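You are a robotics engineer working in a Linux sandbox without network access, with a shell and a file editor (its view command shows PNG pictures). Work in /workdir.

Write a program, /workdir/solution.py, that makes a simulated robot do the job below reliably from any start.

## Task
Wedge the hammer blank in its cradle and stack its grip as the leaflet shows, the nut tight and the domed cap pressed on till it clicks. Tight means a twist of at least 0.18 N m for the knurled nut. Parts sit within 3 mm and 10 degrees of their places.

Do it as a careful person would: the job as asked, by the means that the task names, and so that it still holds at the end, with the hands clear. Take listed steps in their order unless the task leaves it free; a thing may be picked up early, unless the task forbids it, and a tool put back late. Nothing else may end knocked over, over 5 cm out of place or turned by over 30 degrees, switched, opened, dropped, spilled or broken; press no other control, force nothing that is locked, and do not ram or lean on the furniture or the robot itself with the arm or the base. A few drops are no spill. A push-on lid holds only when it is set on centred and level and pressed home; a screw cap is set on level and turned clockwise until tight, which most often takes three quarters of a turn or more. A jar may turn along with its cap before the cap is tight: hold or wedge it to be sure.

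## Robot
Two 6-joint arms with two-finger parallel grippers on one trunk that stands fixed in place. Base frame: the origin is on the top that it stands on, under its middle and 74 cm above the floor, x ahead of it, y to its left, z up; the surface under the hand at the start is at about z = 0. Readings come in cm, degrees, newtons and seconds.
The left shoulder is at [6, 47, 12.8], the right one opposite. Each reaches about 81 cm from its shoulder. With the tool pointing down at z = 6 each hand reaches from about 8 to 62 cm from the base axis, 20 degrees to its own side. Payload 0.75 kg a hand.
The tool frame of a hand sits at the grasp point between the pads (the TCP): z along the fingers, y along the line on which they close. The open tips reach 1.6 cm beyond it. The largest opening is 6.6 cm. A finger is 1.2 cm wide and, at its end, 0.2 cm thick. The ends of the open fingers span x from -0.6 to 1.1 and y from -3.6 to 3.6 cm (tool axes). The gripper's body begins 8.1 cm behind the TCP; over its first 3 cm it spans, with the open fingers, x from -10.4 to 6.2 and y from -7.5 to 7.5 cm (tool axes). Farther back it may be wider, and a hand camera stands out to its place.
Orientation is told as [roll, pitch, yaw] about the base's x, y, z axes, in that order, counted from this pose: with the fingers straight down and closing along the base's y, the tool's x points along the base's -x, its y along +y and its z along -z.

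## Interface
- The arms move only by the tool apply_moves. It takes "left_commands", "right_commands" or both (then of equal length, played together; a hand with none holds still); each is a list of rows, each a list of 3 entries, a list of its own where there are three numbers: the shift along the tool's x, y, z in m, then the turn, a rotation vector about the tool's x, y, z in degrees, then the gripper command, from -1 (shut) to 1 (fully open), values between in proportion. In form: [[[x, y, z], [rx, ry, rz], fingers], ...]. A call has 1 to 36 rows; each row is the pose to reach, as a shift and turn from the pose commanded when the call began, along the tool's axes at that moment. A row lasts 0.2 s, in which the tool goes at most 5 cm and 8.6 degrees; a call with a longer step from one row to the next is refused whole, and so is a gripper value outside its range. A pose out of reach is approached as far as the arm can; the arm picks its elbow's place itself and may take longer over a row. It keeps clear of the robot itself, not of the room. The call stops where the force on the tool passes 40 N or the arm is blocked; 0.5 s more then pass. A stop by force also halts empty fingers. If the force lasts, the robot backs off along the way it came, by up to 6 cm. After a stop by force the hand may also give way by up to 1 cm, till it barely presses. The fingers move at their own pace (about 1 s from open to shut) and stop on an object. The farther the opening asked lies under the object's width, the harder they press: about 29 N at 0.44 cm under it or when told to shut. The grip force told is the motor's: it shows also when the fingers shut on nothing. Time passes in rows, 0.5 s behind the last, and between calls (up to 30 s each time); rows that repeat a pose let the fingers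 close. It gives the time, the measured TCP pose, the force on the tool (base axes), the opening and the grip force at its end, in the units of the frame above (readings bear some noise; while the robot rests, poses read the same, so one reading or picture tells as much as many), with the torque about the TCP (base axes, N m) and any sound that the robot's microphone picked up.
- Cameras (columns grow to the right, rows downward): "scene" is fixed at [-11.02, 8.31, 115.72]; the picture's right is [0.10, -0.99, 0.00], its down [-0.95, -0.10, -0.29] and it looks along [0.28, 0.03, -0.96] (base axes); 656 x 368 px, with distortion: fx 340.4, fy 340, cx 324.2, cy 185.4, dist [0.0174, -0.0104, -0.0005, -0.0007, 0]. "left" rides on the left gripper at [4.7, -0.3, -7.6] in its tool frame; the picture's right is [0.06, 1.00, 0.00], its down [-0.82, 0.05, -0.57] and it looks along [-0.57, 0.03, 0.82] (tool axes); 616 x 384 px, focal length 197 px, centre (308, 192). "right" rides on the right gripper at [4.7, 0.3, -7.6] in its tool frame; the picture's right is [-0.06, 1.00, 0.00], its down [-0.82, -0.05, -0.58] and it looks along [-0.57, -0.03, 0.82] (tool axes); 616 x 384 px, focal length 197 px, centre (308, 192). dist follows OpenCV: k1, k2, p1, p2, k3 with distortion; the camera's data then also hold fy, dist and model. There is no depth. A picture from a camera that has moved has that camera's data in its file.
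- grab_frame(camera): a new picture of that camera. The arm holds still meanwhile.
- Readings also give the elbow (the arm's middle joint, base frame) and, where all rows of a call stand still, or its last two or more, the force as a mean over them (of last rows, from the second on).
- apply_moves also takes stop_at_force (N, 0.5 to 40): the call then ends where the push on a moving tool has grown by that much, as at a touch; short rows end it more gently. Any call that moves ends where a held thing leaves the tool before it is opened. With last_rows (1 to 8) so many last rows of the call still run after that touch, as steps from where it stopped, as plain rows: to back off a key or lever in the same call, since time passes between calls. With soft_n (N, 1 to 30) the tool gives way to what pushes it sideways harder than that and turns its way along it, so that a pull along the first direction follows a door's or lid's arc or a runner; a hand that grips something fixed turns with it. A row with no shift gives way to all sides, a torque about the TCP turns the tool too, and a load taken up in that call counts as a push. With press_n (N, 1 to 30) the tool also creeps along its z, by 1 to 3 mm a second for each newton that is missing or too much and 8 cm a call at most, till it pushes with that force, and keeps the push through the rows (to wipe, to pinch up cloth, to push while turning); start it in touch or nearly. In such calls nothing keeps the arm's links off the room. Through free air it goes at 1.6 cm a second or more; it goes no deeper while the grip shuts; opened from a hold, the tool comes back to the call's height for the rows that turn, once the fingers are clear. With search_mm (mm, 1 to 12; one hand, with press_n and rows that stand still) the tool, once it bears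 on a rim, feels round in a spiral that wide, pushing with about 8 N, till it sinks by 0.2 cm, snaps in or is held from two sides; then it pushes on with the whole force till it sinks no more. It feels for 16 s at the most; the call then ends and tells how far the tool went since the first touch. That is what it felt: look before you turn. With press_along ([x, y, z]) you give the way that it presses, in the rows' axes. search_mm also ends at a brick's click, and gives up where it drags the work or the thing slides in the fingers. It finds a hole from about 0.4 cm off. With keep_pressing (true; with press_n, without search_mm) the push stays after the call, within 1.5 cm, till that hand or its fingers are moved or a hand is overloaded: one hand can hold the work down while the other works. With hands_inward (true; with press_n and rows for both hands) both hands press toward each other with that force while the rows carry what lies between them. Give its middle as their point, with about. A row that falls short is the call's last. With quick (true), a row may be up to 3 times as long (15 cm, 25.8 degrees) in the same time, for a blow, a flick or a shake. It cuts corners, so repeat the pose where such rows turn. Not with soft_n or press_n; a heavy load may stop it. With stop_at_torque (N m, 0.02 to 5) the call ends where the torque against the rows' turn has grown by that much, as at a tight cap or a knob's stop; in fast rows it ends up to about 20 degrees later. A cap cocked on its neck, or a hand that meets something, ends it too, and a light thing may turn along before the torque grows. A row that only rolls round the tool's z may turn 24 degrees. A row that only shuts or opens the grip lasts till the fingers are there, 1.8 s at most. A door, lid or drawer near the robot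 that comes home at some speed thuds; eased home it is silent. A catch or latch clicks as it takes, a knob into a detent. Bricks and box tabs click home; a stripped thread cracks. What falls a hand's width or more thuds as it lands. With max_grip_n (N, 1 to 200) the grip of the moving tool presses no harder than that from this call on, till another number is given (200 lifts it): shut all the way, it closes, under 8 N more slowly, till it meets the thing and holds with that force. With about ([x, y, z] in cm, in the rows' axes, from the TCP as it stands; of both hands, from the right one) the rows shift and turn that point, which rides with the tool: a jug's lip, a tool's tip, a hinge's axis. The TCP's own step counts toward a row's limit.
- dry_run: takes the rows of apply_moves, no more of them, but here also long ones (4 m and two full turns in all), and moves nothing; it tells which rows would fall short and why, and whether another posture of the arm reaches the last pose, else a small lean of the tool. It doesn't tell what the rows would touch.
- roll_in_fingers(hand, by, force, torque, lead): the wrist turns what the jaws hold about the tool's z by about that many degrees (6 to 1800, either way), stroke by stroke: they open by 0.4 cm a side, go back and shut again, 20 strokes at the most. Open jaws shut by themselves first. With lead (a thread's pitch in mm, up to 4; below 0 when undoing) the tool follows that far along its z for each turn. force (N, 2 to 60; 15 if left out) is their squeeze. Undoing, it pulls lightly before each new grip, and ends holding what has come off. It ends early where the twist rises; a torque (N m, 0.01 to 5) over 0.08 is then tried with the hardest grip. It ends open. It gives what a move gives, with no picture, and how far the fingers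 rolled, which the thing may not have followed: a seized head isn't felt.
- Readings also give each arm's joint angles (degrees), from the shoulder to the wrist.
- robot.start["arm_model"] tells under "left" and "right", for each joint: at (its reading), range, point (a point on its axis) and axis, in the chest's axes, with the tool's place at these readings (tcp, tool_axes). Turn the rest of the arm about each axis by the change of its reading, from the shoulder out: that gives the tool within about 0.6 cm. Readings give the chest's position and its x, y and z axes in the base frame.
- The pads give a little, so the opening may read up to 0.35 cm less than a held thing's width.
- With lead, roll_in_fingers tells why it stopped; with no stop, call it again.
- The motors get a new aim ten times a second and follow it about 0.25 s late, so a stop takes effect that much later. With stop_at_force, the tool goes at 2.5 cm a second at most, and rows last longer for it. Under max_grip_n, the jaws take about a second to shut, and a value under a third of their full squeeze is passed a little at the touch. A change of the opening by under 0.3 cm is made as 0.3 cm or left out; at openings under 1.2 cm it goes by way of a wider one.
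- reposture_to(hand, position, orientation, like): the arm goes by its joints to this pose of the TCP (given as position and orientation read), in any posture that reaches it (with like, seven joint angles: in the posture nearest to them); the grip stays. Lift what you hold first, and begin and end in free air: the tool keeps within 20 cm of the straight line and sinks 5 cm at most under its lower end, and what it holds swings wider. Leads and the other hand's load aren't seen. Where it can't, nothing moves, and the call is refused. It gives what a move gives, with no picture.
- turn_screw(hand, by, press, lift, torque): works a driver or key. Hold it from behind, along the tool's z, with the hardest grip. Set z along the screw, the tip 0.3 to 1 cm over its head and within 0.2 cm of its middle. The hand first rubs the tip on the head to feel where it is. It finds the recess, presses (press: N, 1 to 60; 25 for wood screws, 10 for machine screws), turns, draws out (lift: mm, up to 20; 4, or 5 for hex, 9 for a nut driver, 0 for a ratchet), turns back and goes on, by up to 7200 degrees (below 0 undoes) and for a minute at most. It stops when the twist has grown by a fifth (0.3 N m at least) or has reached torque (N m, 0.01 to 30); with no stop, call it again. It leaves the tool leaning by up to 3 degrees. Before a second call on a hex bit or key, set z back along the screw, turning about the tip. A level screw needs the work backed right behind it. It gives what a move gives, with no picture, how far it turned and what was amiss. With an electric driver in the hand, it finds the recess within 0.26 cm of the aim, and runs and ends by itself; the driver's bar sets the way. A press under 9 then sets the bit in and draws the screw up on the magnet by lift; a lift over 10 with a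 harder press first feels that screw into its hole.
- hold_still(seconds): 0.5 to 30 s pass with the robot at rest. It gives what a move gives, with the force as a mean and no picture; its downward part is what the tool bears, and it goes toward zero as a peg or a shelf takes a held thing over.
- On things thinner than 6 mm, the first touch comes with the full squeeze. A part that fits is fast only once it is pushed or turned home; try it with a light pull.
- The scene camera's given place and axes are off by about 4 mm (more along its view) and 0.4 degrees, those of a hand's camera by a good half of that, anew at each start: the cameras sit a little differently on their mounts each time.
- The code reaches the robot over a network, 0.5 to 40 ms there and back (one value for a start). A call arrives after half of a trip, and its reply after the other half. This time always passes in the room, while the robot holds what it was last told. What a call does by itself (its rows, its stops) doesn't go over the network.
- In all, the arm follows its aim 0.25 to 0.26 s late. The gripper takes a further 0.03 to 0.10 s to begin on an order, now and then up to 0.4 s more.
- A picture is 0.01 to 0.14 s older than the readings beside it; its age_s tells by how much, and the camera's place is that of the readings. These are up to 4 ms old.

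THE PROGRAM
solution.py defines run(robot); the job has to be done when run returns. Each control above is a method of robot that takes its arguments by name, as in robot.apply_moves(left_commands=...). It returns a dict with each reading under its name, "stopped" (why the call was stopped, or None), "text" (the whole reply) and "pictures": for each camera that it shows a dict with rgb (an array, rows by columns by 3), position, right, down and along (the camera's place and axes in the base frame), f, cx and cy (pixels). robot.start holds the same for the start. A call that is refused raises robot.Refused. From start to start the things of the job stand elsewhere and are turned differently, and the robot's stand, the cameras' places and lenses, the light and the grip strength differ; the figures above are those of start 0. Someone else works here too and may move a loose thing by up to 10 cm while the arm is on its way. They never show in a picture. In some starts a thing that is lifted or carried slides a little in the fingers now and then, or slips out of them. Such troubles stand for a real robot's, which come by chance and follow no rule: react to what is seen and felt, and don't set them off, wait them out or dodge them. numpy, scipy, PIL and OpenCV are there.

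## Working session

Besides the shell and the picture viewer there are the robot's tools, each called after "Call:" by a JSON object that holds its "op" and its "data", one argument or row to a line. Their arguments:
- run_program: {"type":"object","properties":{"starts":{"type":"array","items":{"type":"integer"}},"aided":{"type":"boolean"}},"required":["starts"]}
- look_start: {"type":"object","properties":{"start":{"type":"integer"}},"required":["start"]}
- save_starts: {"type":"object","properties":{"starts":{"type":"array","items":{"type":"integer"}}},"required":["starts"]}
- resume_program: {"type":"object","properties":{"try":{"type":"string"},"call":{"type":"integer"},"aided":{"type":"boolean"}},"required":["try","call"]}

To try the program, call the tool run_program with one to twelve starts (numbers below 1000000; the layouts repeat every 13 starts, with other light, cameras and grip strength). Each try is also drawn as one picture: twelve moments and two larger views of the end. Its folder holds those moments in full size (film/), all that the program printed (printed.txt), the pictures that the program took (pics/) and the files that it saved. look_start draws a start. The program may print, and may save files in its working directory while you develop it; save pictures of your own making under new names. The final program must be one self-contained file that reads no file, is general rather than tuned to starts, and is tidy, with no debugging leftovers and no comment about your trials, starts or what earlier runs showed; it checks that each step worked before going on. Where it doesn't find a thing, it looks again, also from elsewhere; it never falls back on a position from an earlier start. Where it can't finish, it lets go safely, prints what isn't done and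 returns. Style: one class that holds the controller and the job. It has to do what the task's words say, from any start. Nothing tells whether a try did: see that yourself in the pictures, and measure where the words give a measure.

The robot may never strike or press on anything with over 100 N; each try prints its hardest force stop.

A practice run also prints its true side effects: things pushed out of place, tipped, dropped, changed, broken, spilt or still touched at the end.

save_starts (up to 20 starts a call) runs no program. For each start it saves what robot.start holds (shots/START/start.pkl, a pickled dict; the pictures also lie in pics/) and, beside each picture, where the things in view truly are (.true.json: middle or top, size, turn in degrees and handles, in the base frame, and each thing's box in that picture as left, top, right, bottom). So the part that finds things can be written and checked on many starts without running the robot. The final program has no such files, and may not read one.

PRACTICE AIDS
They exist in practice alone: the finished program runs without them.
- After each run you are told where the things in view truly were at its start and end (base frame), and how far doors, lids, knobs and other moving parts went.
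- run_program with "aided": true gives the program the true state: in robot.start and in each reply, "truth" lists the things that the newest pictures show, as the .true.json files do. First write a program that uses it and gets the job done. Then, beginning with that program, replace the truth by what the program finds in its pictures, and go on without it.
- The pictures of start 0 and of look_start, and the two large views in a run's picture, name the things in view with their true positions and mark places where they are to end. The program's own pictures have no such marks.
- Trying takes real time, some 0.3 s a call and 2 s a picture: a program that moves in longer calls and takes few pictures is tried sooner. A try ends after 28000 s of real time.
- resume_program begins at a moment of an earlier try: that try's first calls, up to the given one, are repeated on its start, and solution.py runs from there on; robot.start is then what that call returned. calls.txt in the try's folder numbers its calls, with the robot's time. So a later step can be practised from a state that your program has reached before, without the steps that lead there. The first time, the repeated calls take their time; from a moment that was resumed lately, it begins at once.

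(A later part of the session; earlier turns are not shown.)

```bash
cd /workdir && cat dev/src/c_filter.py dev/src/d_finding.py
```

```text
# ---------------------------------------------------------------- the job

# Expected errors of an arm's readings: joint zeros, the place of its base, the mount of its camera.
ARM_DOUBT = np.r_[np.array([0.5, 0.5, 0.6, 2.5, 2.5, 2.5]) * DEG, 0.5, 0.5, 0.3, np.full(3, 0.3 * DEG),
                  np.full(3, 0.15), np.full(3, 0.25 * DEG)]
ARM_DRIFT = np.r_[np.array([0.02, 0.02, 0.03, 0.05, 0.05, 0.05]) * DEG, np.full(3, 0.015), np.zeros(9)]


def doubt(x, y, z, roll, pitch, yaw):
    """Standard deviations of a pose, from cm and degrees."""
    return np.array([x, y, z, roll * DEG, pitch * DEG, yaw * DEG])


def lying(shift, yaw):
    """The doubt of a thing that rests on the bench."""
    return doubt(shift, shift, 0.005, 0.05, 0.05, yaw)


SLIDE = doubt(0.5, 0.05, 0.5, 1, 8, 1)                  # how a thing may slide between the pads, in the tool frame
KNOCK = doubt(0.3, 0.3, 0.1, 1, 1, 3)                   # how a thing that is not held may be nudged
HOME = {hand: aim((27, 37 * SIDE[hand], 29), -15 * SIDE[hand]) for hand in HANDS}

# Two rounds of viewpoints over the bench for the left hand (x, y, z, yaw, tilt); the right hand mirrors them.
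ROUNDS = (((17, 14, 27, -90, 0), (22, 14, 29, 0, 0), (14, 12, 26, -135, 0), (8, 20, 26, -90, -10), (18, 27, 28, -80, -15)),
          ((29, 20, 27, -135, 0), (28, 10, 26, -170, 0), (4, 20, 26, -150, -10), (27, 32, 28, -170, 10), (24, 26, 27, 45, 0)))
PATIENCE = 7                                            # setbacks in one step before the job is given up


class Thing:
    """A thing on the bench, in a hand or placed in the job; slot is where its pose stands in the filter."""

    def __init__(self, kind, T, slot=None):
        self.kind, self.model, self.pose, self.slot = kind, SHAPES[kind], T, slot
        self.holder, self.placed = None, False


class Setback(Exception):
    """A step did not work out."""


def eased(rows):
    """Shares of a way, row by row, that start and end gently and gain at most 1 / rows in a row."""
    count = int(np.ceil(rows + min(rows, 2))) or 1
    steps = np.minimum(np.minimum(np.arange(count), np.arange(count)[::-1]) + 1, 3)
    return np.cumsum(steps) / steps.sum()


def shortest_way(nodes, passable):
    """Indices of the shortest chain from node 0 to node 1; only the links of promising chains are tested."""
    lengths = np.linalg.norm(nodes[:, None] - nodes, axis=2) + 8
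    for _ in range(10 * len(nodes)):
        before = dijkstra(lengths, indices=0, return_predecessors=True)[1]
        if before[1] < 0:
            break
        way = [1]
        while way[0] != 0:
            way.insert(0, before[way[0]])
        blocked = next((link for link in zip(way, way[1:]) if not passable(*link)), None)
        if blocked is None:
            return way
        lengths[blocked] = np.inf
    return None


class HammerJob:
    def __init__(self, robot):
        self.robot = robot
        self.reply = robot.start
        self.random = np.random.default_rng(0)
        self.errors = {hand: np.zeros(18) for hand in HANDS}
        self.covariance = np.diag(np.tile(ARM_DOUBT ** 2, 2))
        self.mount = {hand: inverse(self.read_pose(hand)) @ self.told_camera(robot.start["pictures"][hand]) for hand in HANDS}
        self.last_look = {hand: self.joints(hand) for hand in HANDS}
        self.calibrated = set()
        self.things = []
        self.jaws = {hand: OPEN for hand in HANDS}
        self.command, self.lead = {}, {}
        for hand in HANDS:
            self.guess_command(hand)
        self.todo, self.stack = ["blank", *SMALL_PARTS], ()
        self.tried, self.close_views, self.clicked = [], [], False

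    # ------------------------------------------------------------ where the hands truly are

    def read_pose(self, hand):
        turn = Rotation.from_euler("xyz", self.reply[hand + "_orientation"], degrees=True).as_matrix()
        return pose(self.reply[hand + "_position"], turn @ about_y(np.pi))

    @staticmethod
    def told_camera(picture):
        axes = np.c_[picture["right"], picture["down"], picture["along"]]
        return pose(picture["position"], Rotation.from_matrix(axes).as_matrix())

    def joints(self, hand):
        return backward(hand, self.read_pose(hand))

    def opening(self, hand):
        return self.reply[hand + "_grip_width"]

    @staticmethod
    def base_error(hand, errors):
        return pose(SHOULDER[hand]) @ nudge(errors[6:12]) @ pose(-SHOULDER[hand])

    def tool(self, hand, joints=None, errors=None):
        """The true tool pose at these joint readings."""
        joints = self.joints(hand) if joints is None else joints
        errors = self.errors[hand] if errors is None else errors
        return self.base_error(hand, errors) @ forward(hand, joints + errors[:6])[0]

    def posture(self, hand, T):
        """The joint readings at which the tool truly has this pose."""
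        return backward(hand, inverse(self.base_error(hand, self.errors[hand])) @ T) - self.errors[hand][:6]

    def camera_on_tool(self, hand, errors=None):
        return self.mount[hand] @ nudge((self.errors[hand] if errors is None else errors)[12:])

    def camera(self, view, errors=None):
        return self.tool(view.hand, view.joints, errors) @ self.camera_on_tool(view.hand, errors)

    # ------------------------------------------------------------ where the things are

    def add_thing(self, kind, T, spread):
        thing = Thing(kind, T, len(self.covariance))
        self.covariance = np.pad(self.covariance, (0, 6))
        self.things.append(thing)
        self.put(thing, T, spread)
        return thing

    def forget(self, thing):
        self.things.remove(thing)
        for axis in (0, 1):
            self.covariance = np.delete(self.covariance, np.arange(6) + thing.slot, axis)
        for other in self.things:
            other.slot -= 6 * (other.slot > thing.slot)

    def put(self, thing, T, spread, holder=None):
        """Start afresh with a thing's pose: in the base frame, or in the tool frame of the hand that holds it."""
        thing.pose, thing.holder = T, holder
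        own = slice(thing.slot, thing.slot + 6)
        self.covariance[own], self.covariance[:, own] = 0, 0
        self.loosen(thing, spread)

    def loosen(self, thing, spread):
        own = np.arange(thing.slot, thing.slot + 6)
        self.covariance[own, own] += spread ** 2

    def where(self, thing):
        return thing.pose if thing.holder is None else self.tool(thing.holder) @ thing.pose

    def the(self, kind):
        return next((thing for thing in self.things if thing.kind == kind), None)

    def seen_pose(self, view, thing, errors=None):
        """A thing's pose in the frame of a view's camera."""
        if thing.holder == view.hand:
            return inverse(self.camera_on_tool(view.hand, errors)) @ thing.pose
        return inverse(self.camera(view, errors)) @ self.where(thing)

    def look(self, hand):
        picture = self.robot.grab_frame(camera=hand)["pictures"][hand]
        joints = backward(hand, self.told_camera(picture) @ inverse(self.mount[hand]))
        own = np.arange(18) + 18 * HANDS.index(hand)
        self.covariance[own, own] += ARM_DRIFT ** 2 * min(1, abs(joints - self.last_look[hand]).max() / (30 * DEG))
        self.last_look[hand] = joints
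        rgb = np.ascontiguousarray(picture["rgb"])
        return SimpleNamespace(hand=hand, joints=joints, rgb=rgb, smooth=cv2.GaussianBlur(rgb.astype(np.float32), (0, 0), 0.6),
                               lens=np.array([picture["f"], picture["cx"] - 0.5, picture["cy"] - 0.5]),
                               tones=tones(rgb), fingers=fingers(self.opening(hand)))

    def visible_edges(self, view, thing, seen):
        """Edge points of a thing that neither the fingers nor other things hide."""
        points, directions = outline_points(thing.model, seen, view.lens)
        inside = apply(seen, points)
        where = project(view.lens, inside)
        on_tool = self.camera_on_tool(view.hand)
        free = (where > 4).all(1) & (where < np.array(view.rgb.shape[1::-1]) - 5).all(1)
        free &= ~hidden(view.fingers, on_tool[:3, 3], apply(on_tool, inside), 0.1)
        to_camera = inverse(self.camera(view))
        for other in self.things:
            other_seen = to_camera @ self.where(other)
            centre, rays = apply(other_seen, other.model.middle), inside / np.linalg.norm(inside, axis=1)[:, None]
            near = free & (np.linalg.norm(np.cross(rays, centre), axis=1) < other.model.radius)
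            if other is not thing and near.any():
                to_other = inverse(other_seen)
                free[near] = ~hidden(other.model.solids, to_other[:3, 3], apply(to_other, inside[near]))
        return points[free], directions[free]

    def rough_fit(self, view, points, directions, seen, spread):
        """Of many nudges drawn from the spread, the one that lays the most edge points on edges."""
        where, normal, slopes = edge_lines(seen, view.lens, points, directions)
        reach = int(np.clip(3 * np.sqrt(((slopes @ spread) * slopes).sum(1).max()), 3, 30))
        steps, strength = edge_profiles(view, where, normal, reach)
        merit = np.tanh(strength / 2.5)
        root, best, index = np.linalg.cholesky(spread), np.zeros(6), np.arange(len(points))
        for scale in (1.3, 0.6, 0.3, 0.15):
            draws = best + np.r_[np.zeros((1, 6)), scale * self.random.standard_normal((500, 6))]
            column = np.clip(np.round((draws @ root.T @ slopes.T - steps[0]) * 2).astype(int), 0, len(steps) - 1)
            best = draws[(merit[index, column].mean(1) - 0.004 * (draws ** 2).sum(1)).argmax()]
        return root @ best

    def fit(self, view, thing, expected, spread):
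        """Lay a thing's edges on the picture's, starting from a pose and its covariance."""
        seen, weight = expected, np.linalg.inv(spread)
        for stage, reach in enumerate((0, 4, 3, 2, 2)):
            if stage in (0, 1, 3):
                points, directions = self.visible_edges(view, thing, seen)
                if len(points) < 12:
                    return None
            if stage == 0:
                seen = seen @ nudge(self.rough_fit(view, points, directions, seen, spread))
                continue
            where, normal, slopes = edge_lines(seen, view.lens, points, directions)
            gap, strength = nearest_edges(view, where, normal, reach)
            trust = np.clip(strength - 0.4, 0, 1)
            trust *= min(1, 40 / (trust.sum() + 1e-9)) / 0.45 ** 2
            moved, step = offset(expected, seen), np.zeros(6)
            for _ in range(4):
                w = trust / (1 + ((gap - slopes @ step) / (0.25 * reach)) ** 2)
                sharpness = weight + slopes.T @ (slopes * w[:, None])
                step = np.linalg.solve(sharpness, slopes.T @ (w * gap) - weight @ moved)
            seen = seen @ nudge(step)
        moved = offset(expected, seen)
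        match = np.clip(strength - 0.4, 0, 1) * np.exp(-0.5 * ((gap - slopes @ step) / 0.7) ** 2)
        return SimpleNamespace(seen=seen, moved=moved, spread=np.linalg.inv(sharpness), match=match.mean(),
                               count=len(points), surprise=moved @ weight @ moved)

    def expectation(self, view, thing):
        """A thing's pose in the camera, its slope with respect to the filter's state, and its covariance."""
        expected, errors = self.seen_pose(view, thing), self.errors[view.hand]
        slope = np.zeros((6, len(self.covariance)))
        slope[:, thing.slot:thing.slot + 6] = np.eye(6)
        for k, step in enumerate(np.eye(18) * 1e-4):
            slope[:, 18 * HANDS.index(view.hand) + k] = offset(expected, self.seen_pose(view, thing, errors + step)) / 1e-4
        ray = thing.model.middle - inverse(expected)[:3, 3]
        spread = slope @ self.covariance @ slope.T + np.diag(doubt(0.01, 0.01, 0.01, 0.1, 0.1, 0.1) ** 2)
        spread[:3, :3] += 0.001 ** 2 * (ray @ ray) * np.eye(3) + (0.03 / thing.model.size.max()) ** 2 * np.outer(ray, ray)
        return expected, slope, spread

    def observe(self, view, thing, least=0.5):
        """Correct the filter by a thing's edges; False where the picture does not show it as expected."""
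        if apply(self.seen_pose(view, thing), thing.model.middle)[2] < 3:
            return False
        expected, slope, spread = self.expectation(view, thing)
        found = self.fit(view, thing, expected, spread)
        self.note_fit(view, thing, found)
        if found is None or found.match < least or found.surprise > 30:
            return False
        gain = self.covariance @ slope.T @ np.linalg.inv(spread)
        self.correct(gain @ found.moved)
        self.covariance -= gain @ (spread - found.spread) @ gain.T
        self.covariance = (self.covariance + self.covariance.T) / 2
        return True

    def follow(self, view, thing):
        """Observe a thing that may have slid in the fingers or been nudged."""
        expected, _, spread = self.expectation(view, thing)
        near = self.fit(view, thing, expected, spread)
        if near is None or near.match < 0.75:
            root = carried_over(shifted(thing.pose, (0, 0, -1))) * SLIDE if thing.holder else np.diag(KNOCK)
            fits = [self.fit(view, thing, expected, spread + root @ root.T) for _ in range(4)]
            far = max(filter(None, fits), key=lambda fit: fit.match, default=None)
            if far is not None and far.match > max(0.55, 0 if near is None else near.match + 0.1):
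                self.note("SLID", thing.kind, near and near.match, far.match, far.moved[:3], far.moved[3:] / DEG)
                thing.pose = thing.pose @ nudge(far.moved)
                self.covariance[thing.slot:thing.slot + 6, thing.slot:thing.slot + 6] += root @ root.T / 16
        return self.observe(view, thing)

    def correct(self, change):
        for k, hand in enumerate(HANDS):
            self.errors[hand] = self.errors[hand] + change[18 * k:18 * k + 18]
        for other in self.things:
            other.pose = other.pose @ nudge(change[other.slot:other.slot + 6])

    def note_fit(self, view, thing, found):
        pass


    # ------------------------------------------------------------ finding things

    def bench_map(self, view):
        """The view laid out on the bench: its tones against those of the bare bench near by."""
        camera = self.camera(view)
        inside = apply(inverse(camera).astype(np.float32), np.dstack([MAP_X, MAP_Y, np.full_like(MAP_X, 0.5)]))
        bench = SimpleNamespace(view=view, where=project(view.lens.astype(np.float32), inside), reach=np.linalg.norm(inside, axis=2))
        bench.in_sight = (inside[..., 2] > 2) & (bench.reach < 2.2 * camera[2, 3]) & ON_BENCH
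        tone = pixels(view.tones, bench.where)
        shown = self.map_weight(bench) > 0
        usual = np.percentile(tone[shown & (MAP_X < 32)][:, 0], 35)
        bare = (shown & (abs(tone[..., 0] - usual) < 0.12)).astype(np.float32)
        small = cv2.resize(np.dstack([tone * bare[..., None], bare]), None, fx=0.25, fy=0.25, interpolation=cv2.INTER_AREA)
        small = cv2.GaussianBlur(small, (0, 0), 3.5) + 1e-3 * small.mean((0, 1)) / small[..., 3].mean()
        bench.tone = tone - cv2.resize(small[..., :3] / small[..., 3:], MAP_SHAPE[::-1])
        tint, light = bench.tone[..., 0], bench.tone[..., 2]
        bench.marks = np.clip(np.dstack([(tint - 0.08) / 0.12, (-light - 0.1) / 0.3, (light - 0.1) / 0.2]), 0, 1)
        return bench

    def map_weight(self, bench):
        """How well a view shows each cell of the bench: not at all where the robot or a known thing is in the way."""
        view = bench.view
        to_camera = inverse(self.camera(view))
        bodies = [(inverse(self.camera_on_tool(view.hand)), view.fingers), (to_camera, STAND)]
        bodies += [(to_camera @ self.where(thing), thing.model.solids) for thing in self.things]
        clear = np.zeros(view.rgb.shape[:2], np.uint8)
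        clear[2:-2, 2:-2] = 1
        for seen, parts in bodies:
            for part in parts:
                points = apply(seen, np.r_[part.corners, along_edges(part.frame, np.full(len(part.frame), 6))[0]])
                if (points[:, 2] > 1).any():
                    cv2.fillConvexPoly(clear, cv2.convexHull(project(view.lens, points[points[:, 2] > 1]).astype(np.int32)), 0)
        return (pixels(cv2.erode(clear, np.ones((7, 7))), bench.where) > 0) * bench.in_sight * (30 / bench.reach) ** 2

    def merged(self, maps):
        """How surely each cell of the bench is tinted, darkened or lit by something not known yet, and each map's weight."""
        weights = np.array([self.map_weight(bench) for bench in maps])
        marks = sum(bench.marks * weight[..., None] for bench, weight in zip(maps, weights))
        return *np.moveaxis(marks, 2, 0) / (weights.sum(0) + 0.02), weights

    def guess(self, view, kind, T, spread):
        """How well a kind of thing fits the picture near a pose, and the pose at which it does; the filter stays as it is."""
        camera = self.camera(view)
        found = self.fit(view, Thing(kind, T), inverse(camera) @ T, np.diag(spread ** 2))
        return (0, T) if found is None else (found.match, camera @ found.seen)

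    def find_cradle(self, view):
        """Find the cradle in a view of an arm that is not calibrated yet."""
        cradle, known, self.things = self.the("cradle"), self.things, []
        bench, camera = self.bench_map(view), self.camera(view)
        shown = self.map_weight(bench) > 0
        wood, bare = np.clip((bench.tone[..., 0] - 0.15) / 0.15, 0, 1) * shown, (bench.tone[..., 0] < 0.12) * shown
        merit, T = best_rectangle(wood, bare, 13.5, 8.2, (MAP_X < 32) & (abs(MAP_Y) < 25), np.arange(0, 180, 6) * DEG)
        T[:2, 3] += (camera[:2, 3] - T[:2, 3]) * 0.9 / camera[2, 3]
        spread = np.diag(doubt(0.5, 0.5, 0.8, 3, 3, 3) ** 2)
        fits = [self.fit(view, Thing("cradle", T), inverse(camera) @ T @ pose(yaw=yaw) @ pose((0, -0.8, 0)), spread)
                for yaw in (0, np.pi) * 4]
        self.things = known
        found = max((fit for fit in fits if fit), key=lambda fit: fit.match, default=None)
        if merit < 0.6 or found is None or found.match < 0.5:
            return False
        cradle = cradle or self.add_thing("cradle", level(camera @ found.seen), lying(4, 8))
        for _ in range(3):
            expected, slope, spread = self.expectation(view, cradle)
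            self.correct(self.covariance @ slope.T @ np.linalg.solve(spread + found.spread, offset(expected, found.seen)))
        self.covariance -= self.covariance @ slope.T @ np.linalg.solve(spread + 4 * found.spread, slope @ self.covariance)
        return True

    def find_card(self, kind, maps):
        """Find a card by its front foot."""
        tinted, _, _, weights = self.merged(maps)
        merit, T = best_rectangle(tinted, (1 - tinted) * (weights.sum(0) > 0), 6, SHAPES[kind].size[1], MAP_X > 20,
                                  np.arange(-45, 46, 1.5) * DEG, back=0)
        self.note("large", kind, merit, [])
        if merit > 0.6:
            self.add_thing(kind, T @ pose((-3, 0, 0)), lying(0.5, 2))

    def find_blank(self, maps):
        """Find the standing blank by its head, on the bench or in the cradle."""
        tinted, dark, _, weights = self.merged(maps)
        covered = tinted * (0.5 + 0.5 * dark)
        _, start = best_rectangle(covered, (1 - covered) * (weights.sum(0) > 0), 8.5, 2.8, ON_BENCH, np.arange(0, 180, 5) * DEG)
        views = self.best_views(maps, weights, np.hypot(MAP_X - start[0, 3], MAP_Y - start[1, 3]) < 4, 5)

        def merit(T, views):
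            return np.mean(sorted(self.guess(view, "blank", T, doubt(0.4, 0.4, 0.2, 0.6, 0.6, 3))[0] for view in views)[-2:])

        poses = [level(self.guess(view, "blank", start @ pose(yaw=yaw * DEG), doubt(0.8, 0.8, 0.2, 0.6, 0.6, 4))[1])
                 for yaw, view in product((0, -8, 8), views[:3])]
        match, T = best_of((merit(T, views), T) for T in poses)
        seat, seat_views = self.seat("blank"), [bench.view for bench in maps]
        seated = merit(seat, seat_views)
        self.note("large", "blank", match, [np.linalg.norm(start[:3, 3] - T[:3, 3]).round(2), seated])
        if seated > max(match, 0.55):
            self.take_on("blank", seat, seat_views, True)
        elif match > 0.5:
            self.take_on("blank", T, views, False)

    def take_on(self, kind, T, views, placed):
        """Add a thing that was found in some views."""
        thing = self.add_thing(kind, T, doubt(0.07, 0.07, 0.2, 0.5, 0.5, 2) if placed else lying(0.3, 2 if kind == "blank" else 10))
        thing.placed = placed
        for view in views:
            self.observe(view, thing, 0.55)

    @staticmethod
    def best_views(maps, weights, cells, count):
        sight = np.percentile(weights[:, cells], 25, axis=1) + 0.3 * weights[:, cells].mean(1)
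        return [maps[k].view for k in np.argsort(-sight)[:count] if sight[k] >= 0.25 * sight.max()]

    def appraise(self, view, kind, T, spread):
        """How well the edges and tones of a kind of small part suit the picture near a pose, and the pose at which they do."""
        match, T = self.guess(view, kind, T, spread)
        length, width, height = SHAPES[kind].size
        seen = inverse(self.camera(view)) @ T
        outline = project(view.lens, apply(seen, SHAPES[kind].corners))
        outline = outline[cv2.convexHull(outline.astype(np.float32), returnPoints=False)[:, 0]]
        face, rim, around = (pixels(view.tones, where[None])[0] for where in (
            project(view.lens, apply(seen, oval(0.65 * length, 0.65 * width, 0.9 * height, 16))),
            1.35 * outline - 0.35 * outline.mean(0), project(view.lens, apply(seen, oval(length + 3, width + 3, 0, 24)))))
        face, around = np.median(face, 0), np.median(around, 0)
        spill = np.clip((rim[:, 0] - around[0] - 0.08) / 0.12, 0, 1).mean()
        return 10 * match + tone_merit(kind, face - around) - 3 * spill, T

    def rate(self, views, place):
        """For each kind of small part, how well it suits what the views show at a place on the bench, and its pose there."""
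        merits, poses = [], []
        for kind in KINDS:
            turns = np.arange(0, 180, 30) * DEG
            if kind in ROUND:
                starts, spread = [pose(place + about_z(2 * turn) @ (0.5, 0, 0)) for turn in turns], 0.2
            else:
                starts, spread = [pose(place, yaw=turn) for turn in turns], 0.35
            poses.append(level(best_of(self.appraise(views[0], kind, T, doubt(spread, spread, 0.08, 0.5, 0.5, 10)) for T in starts)[1]))
            merits.append(np.mean([best_of(self.appraise(view, kind, poses[-1], doubt(wide, wide, 0.08, 0.5, 0.5, 6))
                                           for wide in (0.07, 0.2))[0] for view in views]))
        return np.array(merits), poses

    def rate_seat(self, kind, maps):
        """How well the next part suits what the views show where it belongs, as when it slipped from the fingers there."""
        seat, merits = raised(self.seat(kind), THREAD / 2 * (kind == "nut")), []
        for bench in maps:
            if apply(inverse(self.camera(bench.view)), seat[:3, 3])[2] > 8:
                merits.append((self.appraise(bench.view, kind, seat, doubt(0.1, 0.1, 0.2, 0.5, 0.5, 4))[0], bench.view))
        best = sorted(merits, key=lambda pair: -pair[0])[:4]
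        self.note("seat", kind, np.array([merit for merit, _ in merits]))
        return np.where(np.array(KINDS) == kind, np.mean([merit for merit, _ in best]), 0), [seat] * len(KINDS), [view for _, view in best]

    def find_small(self, wanted, maps):
        """Find small parts: round spots that stand out from the bench are shared out among the wanted kinds."""
        tinted, dark, lit, weights = self.merged(maps)
        covers = (tinted, np.maximum(tinted, dark), np.maximum(tinted, lit))
        spots = np.max([spottiness(cover, size) for cover in covers for size in (0.8, 1.4)], axis=0) * (MAP_X < 42)
        ratings = [] if "blank" in self.todo else [self.rate_seat(wanted[0], maps)]
        while spots.max() > 0.06 and len(ratings) < len(wanted) + 8:
            cell = np.unravel_index(spots.argmax(), MAP_SHAPE)
            place = np.array([MAP_X[cell], MAP_Y[cell], 0])
            around = np.hypot(MAP_X - place[0], MAP_Y - place[1]) < 2.9
            views = self.best_views(maps, weights, around, 3)
            ratings.append((*self.rate(views, place), views))
            self.note("spot", place, spots[cell], len(views), ratings[-1][0])
            spots[around] = 0
        table = np.array([[merits[KINDS.index(kind)] for merits, _, _ in ratings] + [LEAST_MERIT] * len(wanted) for kind in wanted])
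        for row, column in zip(*linear_sum_assignment(table, maximize=True)):
            if column < len(ratings):
                _, poses, views = ratings[column]
                T = poses[KINDS.index(wanted[row])]
                self.take_on(wanted[row], T, views, T[2, 3] > 0)

    def survey(self):
        """Look the bench over and find the parts that are still to be fitted; look from elsewhere too if one is missing."""
        views = list(self.close_views)
        for hand in sorted(HANDS, key=lambda hand: SIDE[hand] * self.tool(hand)[1, 3]):
            self.withdraw(hand)
            self.jaws[hand] = OPEN
            self.travel(hand, HOME[hand])
            views.append(self.look(hand))
        for viewpoints in ROUNDS:
            for hand in HANDS[::-1]:
                for x, y, z, yaw, tilt in viewpoints:
                    self.travel(hand, aim((x, y * SIDE[hand], z), yaw * SIDE[hand], tilt))
                    views.append(self.look(hand))
                    if hand in self.calibrated:
                        self.observe(views[-1], self.the("cradle"), 0.4)
                    elif self.find_cradle(views[-1]):
                        self.calibrated.add(hand)
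                self.travel(hand, HOME[hand])
            if len(self.calibrated) == 2 and self.find_parts([self.bench_map(view) for view in views]):
                return
        if len(self.calibrated) < 2:
            raise Setback("the cradle was not found")

    def find_parts(self, maps):
        """Start afresh with all the parts that are not fitted yet; True if each was found."""
        for thing in [thing for thing in self.things if thing.kind in self.todo]:
            self.forget(thing)
        for kind in CARDS:
            if self.the(kind) is None:
                self.find_card(kind, maps)
        if "blank" in self.todo:
            self.find_blank(maps)
        self.find_small([kind for kind in self.todo if kind != "blank"], maps)
        self.note_found()
        return sum(thing.kind in self.todo for thing in self.things) == len(self.todo)
```

```bash
cd /workdir && cat dev/src/e_motion.py dev/src/f_plan.py dev/src/g_handle.py
```

```text
    # ------------------------------------------------------------ clearance

    def arm_balls(self, hand, postures):
        """The tool poses, and balls that cover the arm's links."""
        T, (crank, elbow, wrist) = forward(hand, postures + self.errors[hand][:6])
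        links = [a + (b - a) * share for a, b, shares in ((SHOULDER[hand], crank, (0.4, 0.6, 0.8, 1)),
                                                          (elbow, wrist, np.linspace(0, 1, 7))) for share in shares]
        return self.base_error(hand, self.errors[hand]) @ T, np.stack(links, 1)

    def room(self, hand, postures, opening, load=None, ignore=None, alone=False):
        """The spare clearance of arm, hand and load at each posture, up to 3 cm; below zero where it must not go.

        Alone means that the other arm will have gone home by then.
        """
        postures = np.atleast_2d(postures)
        T, balls = self.arm_balls(hand, postures)
        finger = FINGER.cloud + [0, opening / 2, 0]
        carried = np.zeros((0, 3)) if load is None else apply(load.pose, load.model.cloud)
        hand_points = np.r_[BODY.cloud, finger, finger * [1, -1, 1], carried]
        points = np.concatenate([balls, apply(T, hand_points)], 1)
        pad = np.repeat([4.5, 0.5, 0, 0], [balls.shape[1], len(BODY.cloud), 2 * len(finger), len(carried)])
        spare = np.minimum(points[..., 2] + 0.1 - pad, 3)

        far = balls.shape[1]
        x, y, z = np.moveaxis(points, 2, 0)
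        post = np.min([np.maximum(np.hypot(x, y) - 5.3, z - 6.3), np.maximum(np.hypot(x, y) - 3.4, z - 10.8),
                       np.hypot(x + 0.5 + np.clip(z - 10, 0, 40) * 0.32, y) - 2.4], axis=0)
        from_base = np.hypot(x[:, far:] - SHOULDER[hand][0], y[:, far:] - SHOULDER[hand][1])
        own = np.minimum(np.maximum(from_base - 10.8, z[:, far:] - 2.5),
                         np.maximum(from_base - np.where(abs(hand_points[:, 1]) > 4, 9.3, 7), z[:, far:] - 18))
        own = np.minimum(own, np.linalg.norm(points[:, far:, None] - balls[:, None, :2], axis=3).min(2) - 4)
        spare = np.minimum(spare, np.min([post, 59.5 - abs(y), np.maximum(43 - x, np.minimum(z - 11, 54 - x))], axis=0) - pad)
        spare[:, far:] = np.minimum(spare[:, far:], own - pad[far:])
        spare = spare.min(1)

        other = HANDS[hand == "left"]
        U, others = self.arm_balls(other, (backward(other, HOME[other]) if alone else self.joints(other))[None])
        others = np.r_[others[0], apply(U[0], [(0, 0, -2), (0, 0, -14), (-6, 0, -10), (0, 4, -8), (0, -4, -8)])]
        spare = np.minimum(spare, (np.linalg.norm(points[:, ::3, None] - others, axis=3).min(2) - pad[::3]).min(1) - 8)

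        for thing in self.things:
            if thing.holder is not None or thing is ignore:
                continue
            model, to_thing = thing.model, inverse(thing.pose)
            margin = 1.0 if thing.kind in CARDS else 0.05 if thing.placed else 0.2
            inside = apply(to_thing, points)
            near = (abs(inside - model.middle) - model.size / 2).max(2) - pad < 3 + margin
            if near.any():
                gap = np.full(near.shape, 9.0)
                gap[near] = depth_in(model.solids, inside[near])
                spare = np.minimum(spare, (gap - pad).min(1) - margin)
                if thing.kind == "blank":
                    tang = (apply(thing.pose, model.cloud) - T[:, None, :3, 3]) @ T[:, :3, :3]
                    spare = np.minimum(spare, depth_in(BODY.solids, tang).min(1) - 0.5)
                    tang[..., 1] = abs(tang[..., 1]) - opening / 2
                    spare = np.minimum(spare, depth_in(FINGER.solids, tang).min(1) - margin)
        return spare

    def held(self, hand):
        return next((thing for thing in self.things if thing.holder == hand), None)

    def stages(self, hand, start, end, stride):
        """Postures from one to another, so close that no part of the hand goes farther than the stride between two."""
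        T = forward(hand, np.linspace(start, end, 9))[0]
        way = np.linalg.norm(np.diff(apply(T, [(0, 0, 5), (-8, 0, -9), (0, 7, -9), (0, -7, -9)]), axis=0), axis=2).max() * 8
        return np.linspace(start, end, int(way / stride) + 2)

    def route(self, hand, goal):
        """Postures to pass on a clear way to the goal, or None. Only near its ends may the way be tight."""
        start, load = self.joints(hand), self.held(hand)
        opening = max(self.opening(hand), self.jaws[hand])
        tight = np.maximum(self.room(hand, np.array([start, goal]), opening, load), [-1.5, -0.3])
        if joint_slack(goal).min() < -5 * DEG:
            return None

        def roomy(postures, spare):
            return list(postures[(self.room(hand, postures, opening, load) > spare) & (joint_slack(postures).min(1) > 0)])

        def clear(a, b):
            way = self.stages(hand, a, b, 1.5)
            places = forward(hand, np.r_[[start, goal], way])[0][:, :3, 3]
            needed = np.min([tight[k] + 0.2 * np.linalg.norm(places[2:] - places[k], axis=1) for k in (0, 1)], axis=0)
            return (self.room(hand, way, opening, load) >= np.minimum(needed - 0.15, 1.5)).all()

        def ways_off(posture):
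            T = self.tool(hand, posture)
            home = (SHOULDER[hand] - T[:3, 3]) * [1, 1, 0]
            home /= np.linalg.norm(home)
            shifts = [np.array([0, 0, up]) + back for back in (0, -6 * T[:3, 2], 7 * home, 14 * home) for up in (0, 4, 9, 15, 21)]
            return roomy(np.array([self.posture(hand, shifted(T, shift)) for shift in shifts[1:]]), 1)

        if clear(start, goal):
            return [goal]
        nodes = [start, goal] + ways_off(start) + ways_off(goal) + [self.posture(hand, HOME[hand])]
        aloft = [np.r_[waist, nodes[-1][1:3], posture[3:]] for waist in (nodes[-1][0], start[0], goal[0]) for posture in (start, goal)]
        nodes += roomy(np.array(aloft), 1.5)
        passable = cache(lambda i, k: clear(nodes[i], nodes[k]))
        for _ in range(6):
            way = shortest_way(np.array(nodes) * [50, 45, 35, 15, 20, 8], passable)
            if way:
                return [nodes[k] for k in way[1:]]
            extra = np.array(nodes)[self.random.integers(len(nodes), size=60)] + self.random.normal(0, 12 * DEG, (60, 6))
            nodes += roomy(extra, 1.5)[:12]
        return None

    # ------------------------------------------------------------ moving

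    def guess_command(self, hand, direction=0):
        """Work out the pose that the arm aims at from where it rests, when that is not known from its rows."""
        self.command[hand] = forward(hand, self.joints(hand) + SAG + direction * PLAY)[0]
        self.lead[hand] = np.array([SAG - PLAY, SAG + PLAY])

    def send(self, hand, aims, **options):
        """Play commanded poses as rows; False where a stop that was asked for ended them."""
        while aims:
            batch, aims = aims[:36], aims[36:]
            steps = [offset(self.command[hand], T) for T in batch]
            rows = [[(step[:3] / 100).tolist(), (step[3:] / DEG).tolist(), 2 * self.jaws[hand] / OPEN - 1] for step in steps]
            try:
                self.reply = self.robot.apply_moves(**{hand + "_commands": rows}, **options)
            except self.robot.Refused as refusal:
                raise Setback(f"a move of the {hand} arm was refused ({refusal})") from refusal
            self.command[hand], stop = batch[-1], self.reply["stopped"]
            if self.reply.get("heard"):
                self.note("HEARD", self.reply["heard"])
            self.clicked |= self.todo == ["cap"] and any(sound in str(self.reply.get("heard")) for sound in ("snap", "click"))
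            if stop:
                self.note("STOP", stop)
                self.command[hand], self.lead[hand] = self.read_pose(hand), np.array([SAG - PLAY, SAG + PLAY])
                if "left the tool" in stop and self.held(hand) is None:
                    gaps = [np.linalg.norm(offset(self.command[hand], T) * (1, 1, 1, 20, 20, 20)) for T in batch]
                    aims = batch[np.argmin(gaps) + 1:] + aims
                elif "by the amount asked" in stop:
                    return False
                else:
                    raise Setback(f"the {hand} arm was {stop}")
        return True

    def drive(self, hand, postures, free=True):
        """Lead the arm through postures, aiming ahead of each joint by as much as friction holds it back.

        In free air, what a joint misses at the end teaches how far to aim ahead next time.
        """
        start, lead = self.joints(hand), self.lead[hand]
        centre, half = lead.mean(0), (lead[1] - lead[0]) / 2
        direction, mark, aims = np.zeros(6), start, []
        for posture in postures:
            moves = abs(posture - mark) > 0.012 * DEG
            direction, mark = np.where(moves, np.sign(posture - mark), direction), np.where(moves, posture, mark)
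            aims.append(posture + centre + direction * half)
        aims += [aims[-1], postures[-1] + centre]
        self.send(hand, list(forward(hand, np.array(aims))[0]))
        if free:
            missed = (postures[-1] - self.joints(hand)) * abs(direction)
            if abs(postures[-1] - start).max() > 3 * DEG:
                lead += missed
            else:
                stuck = abs(self.joints(hand) - start) < 0.3 * abs(postures[-1] - start)
                lead += (np.array([[-1], [1]]) == direction) * (missed + stuck * direction * 0.15 * PLAY)
            half = np.clip((lead[1] - lead[0]) / 2, 0.4 * PLAY, 2 * PLAY)
            self.lead[hand] = lead.mean(0) + np.array([-half, half])

    def travel(self, hand, T):
        """Bring the tool to a pose by a clear way."""
        goal = self.posture(hand, T)
        way = self.route(hand, goal)
        if way is None:
            raise Setback(f"the {hand} arm has no clear way")
        load, postures = self.held(hand), []
        pace = 0.6 if load is not None and load.kind == "blank" else 1
        for start, end in zip([self.joints(hand)] + way, way):
            fine = forward(hand, np.linspace(start, end, 9))[0]
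            steps = np.array([offset(A, B) for A, B in zip(fine, fine[1:])])
            rows = 8 / pace * max(np.linalg.norm(steps[:, :3], axis=1).max() / 3.3, np.linalg.norm(steps[:, 3:], axis=1).max() / (6 * DEG))
            postures += list(start + np.outer(eased(rows), end - start))
        self.drive(hand, postures)
        if np.linalg.norm(self.tool(hand)[:3, 3] - T[:3, 3]) > 2.5:
            self.guess_command(hand)
            raise Setback(f"the {hand} arm fell short of its aim")

    def slide(self, hand, *poses, stride=1.0, free=True):
        """Bring the tool through poses along straight lines, by at most the stride in a row."""
        postures = []
        for start, end in zip((self.tool(hand),) + poses, poses):
            step = offset(start, end)
            rows = max(np.linalg.norm(step[:3]) / stride, np.linalg.norm(step[3:]) / (4 * DEG))
            postures += [self.posture(hand, between(start, end, share)) for share in eased(rows)]
        self.drive(hand, postures, free)

    def withdraw(self, hand):
        """Lift the hand straight up, as far as it can go toward the height at which it passes over everything."""
        T, load = self.tool(hand), self.held(hand)
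        heights = np.arange(0, max(HOME[hand][2, 3] - 2 - T[2, 3], 0) + 0.5)
        postures = np.array([self.posture(hand, raised(T, height)) for height in heights])
        spare, slack = self.room(hand, postures, self.opening(hand), load), joint_slack(postures).min(1)
        height = np.argmin([*((spare > min(spare[0], 0) - 0.5) & (slack > min(slack[0], 0) - 2 * DEG)), False]) - 1
        if height > 0:
            self.slide(hand, raised(T, height), stride=2)

    def settle(self, hand, T, tolerance, point=(0, 0, 1), tries=8):
        """Correct the tool's pose in free air till a point that rides with it is within a tolerance ahead, sideways and up."""
        along = about_z(heading(T))
        for attempt in range(tries + 1):
            now = self.tool(hand)
            miss = (apply(T, point) - apply(now, point)) @ along
            self.note("settle", miss, np.linalg.norm(offset(now, T)[3:]) / DEG, (self.posture(hand, T) - self.joints(hand)) / DEG)
            if (abs(miss) < tolerance).all() and np.linalg.norm(offset(now, T)[3:]) < 0.8 * DEG:
                return True
            if attempt < tries:
                self.slide(hand, T)
        return False

    def roll(self, hand, angle, stride=22, **options):
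        """Turn the wrist's last joint to an angle, by at most the stride in a row (degrees)."""
        turn = angle - self.joints(hand)[5] / DEG
        shares = [*eased(abs(turn) / stride), 1, 1]
        return self.send(hand, [self.command[hand] @ pose(yaw=turn * DEG * share) for share in shares], **options)

    def set_jaws(self, hand, opening):
        self.jaws[hand] = min(opening, OPEN)
        self.send(hand, [self.command[hand]] * 2)

    # ------------------------------------------------------------ choosing hand and grasp

    def seat(self, kind):
        """Where the next part belongs."""
        if kind in ("blank", "wedge"):
            return self.the("cradle").pose @ pose((0, NOTCH_Y * (kind == "wedge"), FLOOR_Z))
        return self.the("blank").pose @ pose((0, 0, stack_height(self.stack)))

    def berths(self, thing):
        """Poses in which the thing's trip may end, and how far above them it has to come down from."""
        if thing.kind in ("blank", "wedge"):
            return same_poses(thing.kind, self.seat(thing.kind)), 3.5
        height = max(stack_height(self.stack), DROP_Z)
        return same_poses(thing.kind, self.the("blank").pose @ pose((0, 0, height))), STUD_Z + 1.5 - height

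    def strain(self, hand, T, rise, opening, ignore=None):
        """How awkward it is to come down to a tool pose and leave again; infinite where it cannot be done."""
        postures = np.array([self.posture(hand, raised(T, height)) for height in np.linspace(0, rise, 4)])
        slack = joint_slack(postures).min(0)
        if slack.min() < 0 or abs(np.diff(postures, axis=0)).max() > 30 * DEG:
            return np.inf
        spare = self.room(hand, postures, opening, ignore=ignore, alone=True)
        if spare.min() < 0 or spare[-1] < 0.4:
            return np.inf
        failures = sum(hand == other and abs(posture - postures[0]).max() < 8 * DEG for other, posture in self.tried)
        return ((np.clip(1 - slack / (20 * DEG), 0, 1) ** 2).sum() + np.clip(1 - spare.min() / 0.3, 0, 1) * 0.3
                + (3 - spare[-1]) * 0.15 + 0.4 * failures)

    def ways_to_take(self, thing, T):
        """Hands and grasps that can take the thing from a pose, with their strain."""
        ways = []
        for hand, turned, grasp in product(HANDS, same_poses(thing.kind, T), grasps(thing.kind, T, True)):
            strain = self.strain(hand, turned @ grasp.pose, grasp.rise, grasp.opening, thing)
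            if np.isfinite(strain):
                ways.append(SimpleNamespace(hand=hand, grasp=grasp, start=turned, strain=strain + grasp.strain))
        return sorted(ways, key=lambda way: way.strain)

    def ways_to_fit(self, thing):
        """Hands and grasps that can bring the thing to its berth, with their strain."""
        ways, (berths, rise) = [], self.berths(thing)
        for hand, berth in product(HANDS, berths):
            for grasp in grasps(thing.kind, berth):
                strain = self.strain(hand, berth @ grasp.pose, rise, grasp.width + RELEASE, thing)
                if thing.kind not in ("blank", "wedge") and np.isfinite(strain):
                    strain += self.strain(hand, raised(berth @ pose(PEEK), rise) @ grasp.pose, 0, grasp.width, thing)
                if np.isfinite(strain):
                    ways.append(SimpleNamespace(hand=hand, grasp=grasp, berth=berth, strain=strain + grasp.strain))
        return sorted(ways, key=lambda way: way.strain)

    def free_spots(self, thing):
        """Places on the bench where the thing can be set down with room for the fingers, nearest the cradle first."""
        spots = np.array(list(product(np.arange(4, 29, 3.0), np.arange(-33, 34, 3.0), [0.5])))
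        room = np.hypot(spots[:, 0], spots[:, 1]) - 8
        for other in self.things:
            if other is not thing and other.holder is None:
                room = np.minimum(room, depth_in(other.model.solids, apply(inverse(other.pose), spots)))
        spots = spots[room > thing.model.size[0] / 2 + 2.5]
        return spots[np.argsort(np.linalg.norm(spots - self.the("cradle").pose[:3, 3], axis=1))] * [1, 1, 0]

    def plan_trip(self, thing):
        """The next trip of a thing: to its berth if one grasp suits both ends, else to a spot from which one does."""
        fits, trips = self.ways_to_fit(thing), []
        for way in fits[:60]:
            for turned in same_poses(thing.kind, thing.pose):
                if (turned @ way.grasp.pose)[2, 2] < -0.3:
                    strain = self.strain(way.hand, turned @ way.grasp.pose, way.grasp.rise, way.grasp.opening, thing)
                    turn = np.linalg.norm(np.subtract(*(self.posture(way.hand, T @ way.grasp.pose) for T in (turned, way.berth))))
                    trips.append(SimpleNamespace(hand=way.hand, grasp=way.grasp, start=turned, end=way.berth, last=True,
                                                 strain=way.strain + strain + 0.1 * turn))
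        best = min(trips, key=lambda trip: trip.strain, default=None)
        if best is not None and best.strain < 3:
            return best
        trips = [best] if best is not None and np.isfinite(best.strain) else []
        takes, spots = self.ways_to_take(thing, thing.pose), self.free_spots(thing)
        for way, spot, turn in product(fits[:4], spots[::2][:40], (0, -30, 30)):
            rest = pose(spot, yaw=heading(way.berth) + turn * DEG)
            second = way.strain + self.strain(way.hand, rest @ way.grasp.pose, way.grasp.rise, way.grasp.opening, thing)
            if second > min([trip.strain - 1.2 for trip in trips] + [99]):
                continue
            for take, end in product(takes[:8], same_poses(thing.kind, rest)[::6 if thing.kind in ROUND else 1]):
                if (end @ take.grasp.pose)[2, 2] < -0.3:
                    first = take.strain + self.strain(take.hand, end @ take.grasp.pose, 4, take.grasp.width + RELEASE, thing)
                    trips.append(SimpleNamespace(hand=take.hand, grasp=take.grasp, start=take.start, end=end, last=False,
                                                 strain=1.2 + second + 0.3 * first))
        best = min(trips, key=lambda trip: trip.strain, default=None)
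        if best is None or not np.isfinite(best.strain):
            raise Setback(f"no grasp brings the {thing.kind} to its place")
        return best

    # ------------------------------------------------------------ taking and setting down

    def check(self, hand, *wanted):
        """Take a picture and correct the filter by what it shows near by; the view, if the wanted things are in it."""
        view = self.look(hand)
        found = all([self.follow(view, thing) for thing in wanted])
        eye = self.camera(view)[:3, 3]
        for thing in self.things:
            loose = thing.kind in self.todo and thing.holder is None and not thing.placed
            if thing not in wanted and (thing.kind == "cradle" or loose and np.linalg.norm(thing.pose[:3, 3] - eye) < 25):
                self.observe(view, thing, 0.6)
        return view, found

    def recognise(self, view, thing):
        """Whether a close view bears out what kind of small part a thing is."""
        self.things.remove(thing)
        merits, _ = self.rate([view], thing.pose[:3, 3] * (1, 1, 0))
        self.things.append(thing)
        own = merits[KINDS.index(thing.kind)]
        self.note("recognise", thing.kind, own, merits)
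        return own > max(merits[KINDS.index(kind)] for kind in self.todo if kind != "blank") - 1.5

    def take(self, thing, trip):
        hand, grasp = trip.hand, trip.grasp
        self.make_way(hand)
        self.put(thing, trip.start, lying(0.3, 5))
        self.jaws[hand] = grasp.opening
        self.travel(hand, raised(thing.pose @ grasp.pose, grasp.rise))
        for height in (1.4, 0):
            view, found = self.check(hand, thing)
            if not found or height and thing.kind in KINDS and not self.recognise(view, thing):
                self.close_views.append(view)
                raise Setback(f"the {thing.kind} is not where it was")
            self.slide(hand, raised(thing.pose @ grasp.pose, height))
            self.settle(hand, raised(thing.pose @ grasp.pose, height), (0.15, 0.15, 0.3 if height else 0.06), tries=2)
        self.close_views = []
        self.set_jaws(hand, 0)
        self.note("width", thing.kind, self.opening(hand), grasp.width)
        if abs(self.opening(hand) - grasp.width + 0.1) > 0.35:
            self.set_jaws(hand, grasp.opening)
            raise Setback(f"the fingers did not close on the {thing.kind}")
        inside = inverse(self.tool(hand)) @ thing.pose
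        pinched = apply(inside @ grasp.pose, (0, 0, 1.1))
        self.put(thing, shifted(inside, (0, -pinched[1], 0)), doubt(0.2, 0.1, 0.15, 2, 3, 3), hand)
        self.slide(hand, raised(self.tool(hand), min(grasp.rise, 4)))
        if not self.check(hand, thing)[1]:
            raise Setback(f"the {thing.kind} is not in the fingers")

    def make_way(self, hand):
        """Send the other arm home."""
        other = HANDS[hand == "left"]
        if np.linalg.norm(self.tool(other)[:3, 3] - HOME[other][:3, 3]) > 3:
            self.travel(other, HOME[other])

    def carrying(self, thing, T):
        """The tool pose that gives a held thing a pose."""
        return T @ inverse(thing.pose)

    def let_go(self, thing, T, spread):
        hand = thing.holder
        self.put(thing, T, spread)
        thing.placed = T[2, 3] > 0
        self.set_jaws(hand, self.opening(hand) + 0.15 + RELEASE)

    def set_down(self, thing, T):
        """Set a held thing on the bench."""
        hand = thing.holder
        self.travel(hand, self.carrying(thing, raised(T, 3)))
        self.check(hand, thing)
        self.slide(hand, self.carrying(thing, raised(T, 0.5)))
        self.slide(hand, self.carrying(thing, raised(T, -0.05)), stride=0.3, free=False)
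        self.let_go(thing, level(self.where(thing)), lying(0.3, 4))
        self.slide(hand, raised(self.tool(hand), 6.5 if thing.kind == "blank" else 3.5))

    def empty_hand(self, hand):
        """Set aside what the hand still holds, and open it."""
        thing = self.held(hand)
        if thing is not None:
            self.set_jaws(hand, 0)
        if thing is not None and self.opening(hand) < 0.3:
            self.forget(thing)
        elif thing is not None:
            self.withdraw(hand)
            self.check(hand, thing)
            spots = self.free_spots(thing)
            spots = spots[np.argsort(np.linalg.norm(spots - (20, 20 * SIDE[hand], 0), axis=1))][:20]
            rests = [pose(spot, yaw=yaw * DEG) for spot, yaw in product(spots, range(0, 360, 30))]
            strains = [self.strain(hand, self.carrying(thing, raised(T, 0.2)), 3.5, self.opening(hand) + RELEASE) for T in rests]
            if not np.isfinite(min(strains, default=np.inf)):
                raise Setback(f"there is no place to set the {thing.kind} down")
            self.set_down(thing, rests[np.argmin(strains)])
        if self.jaws[hand] == 0:
            self.set_jaws(hand, self.opening(hand) + 0.15 + RELEASE)
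```

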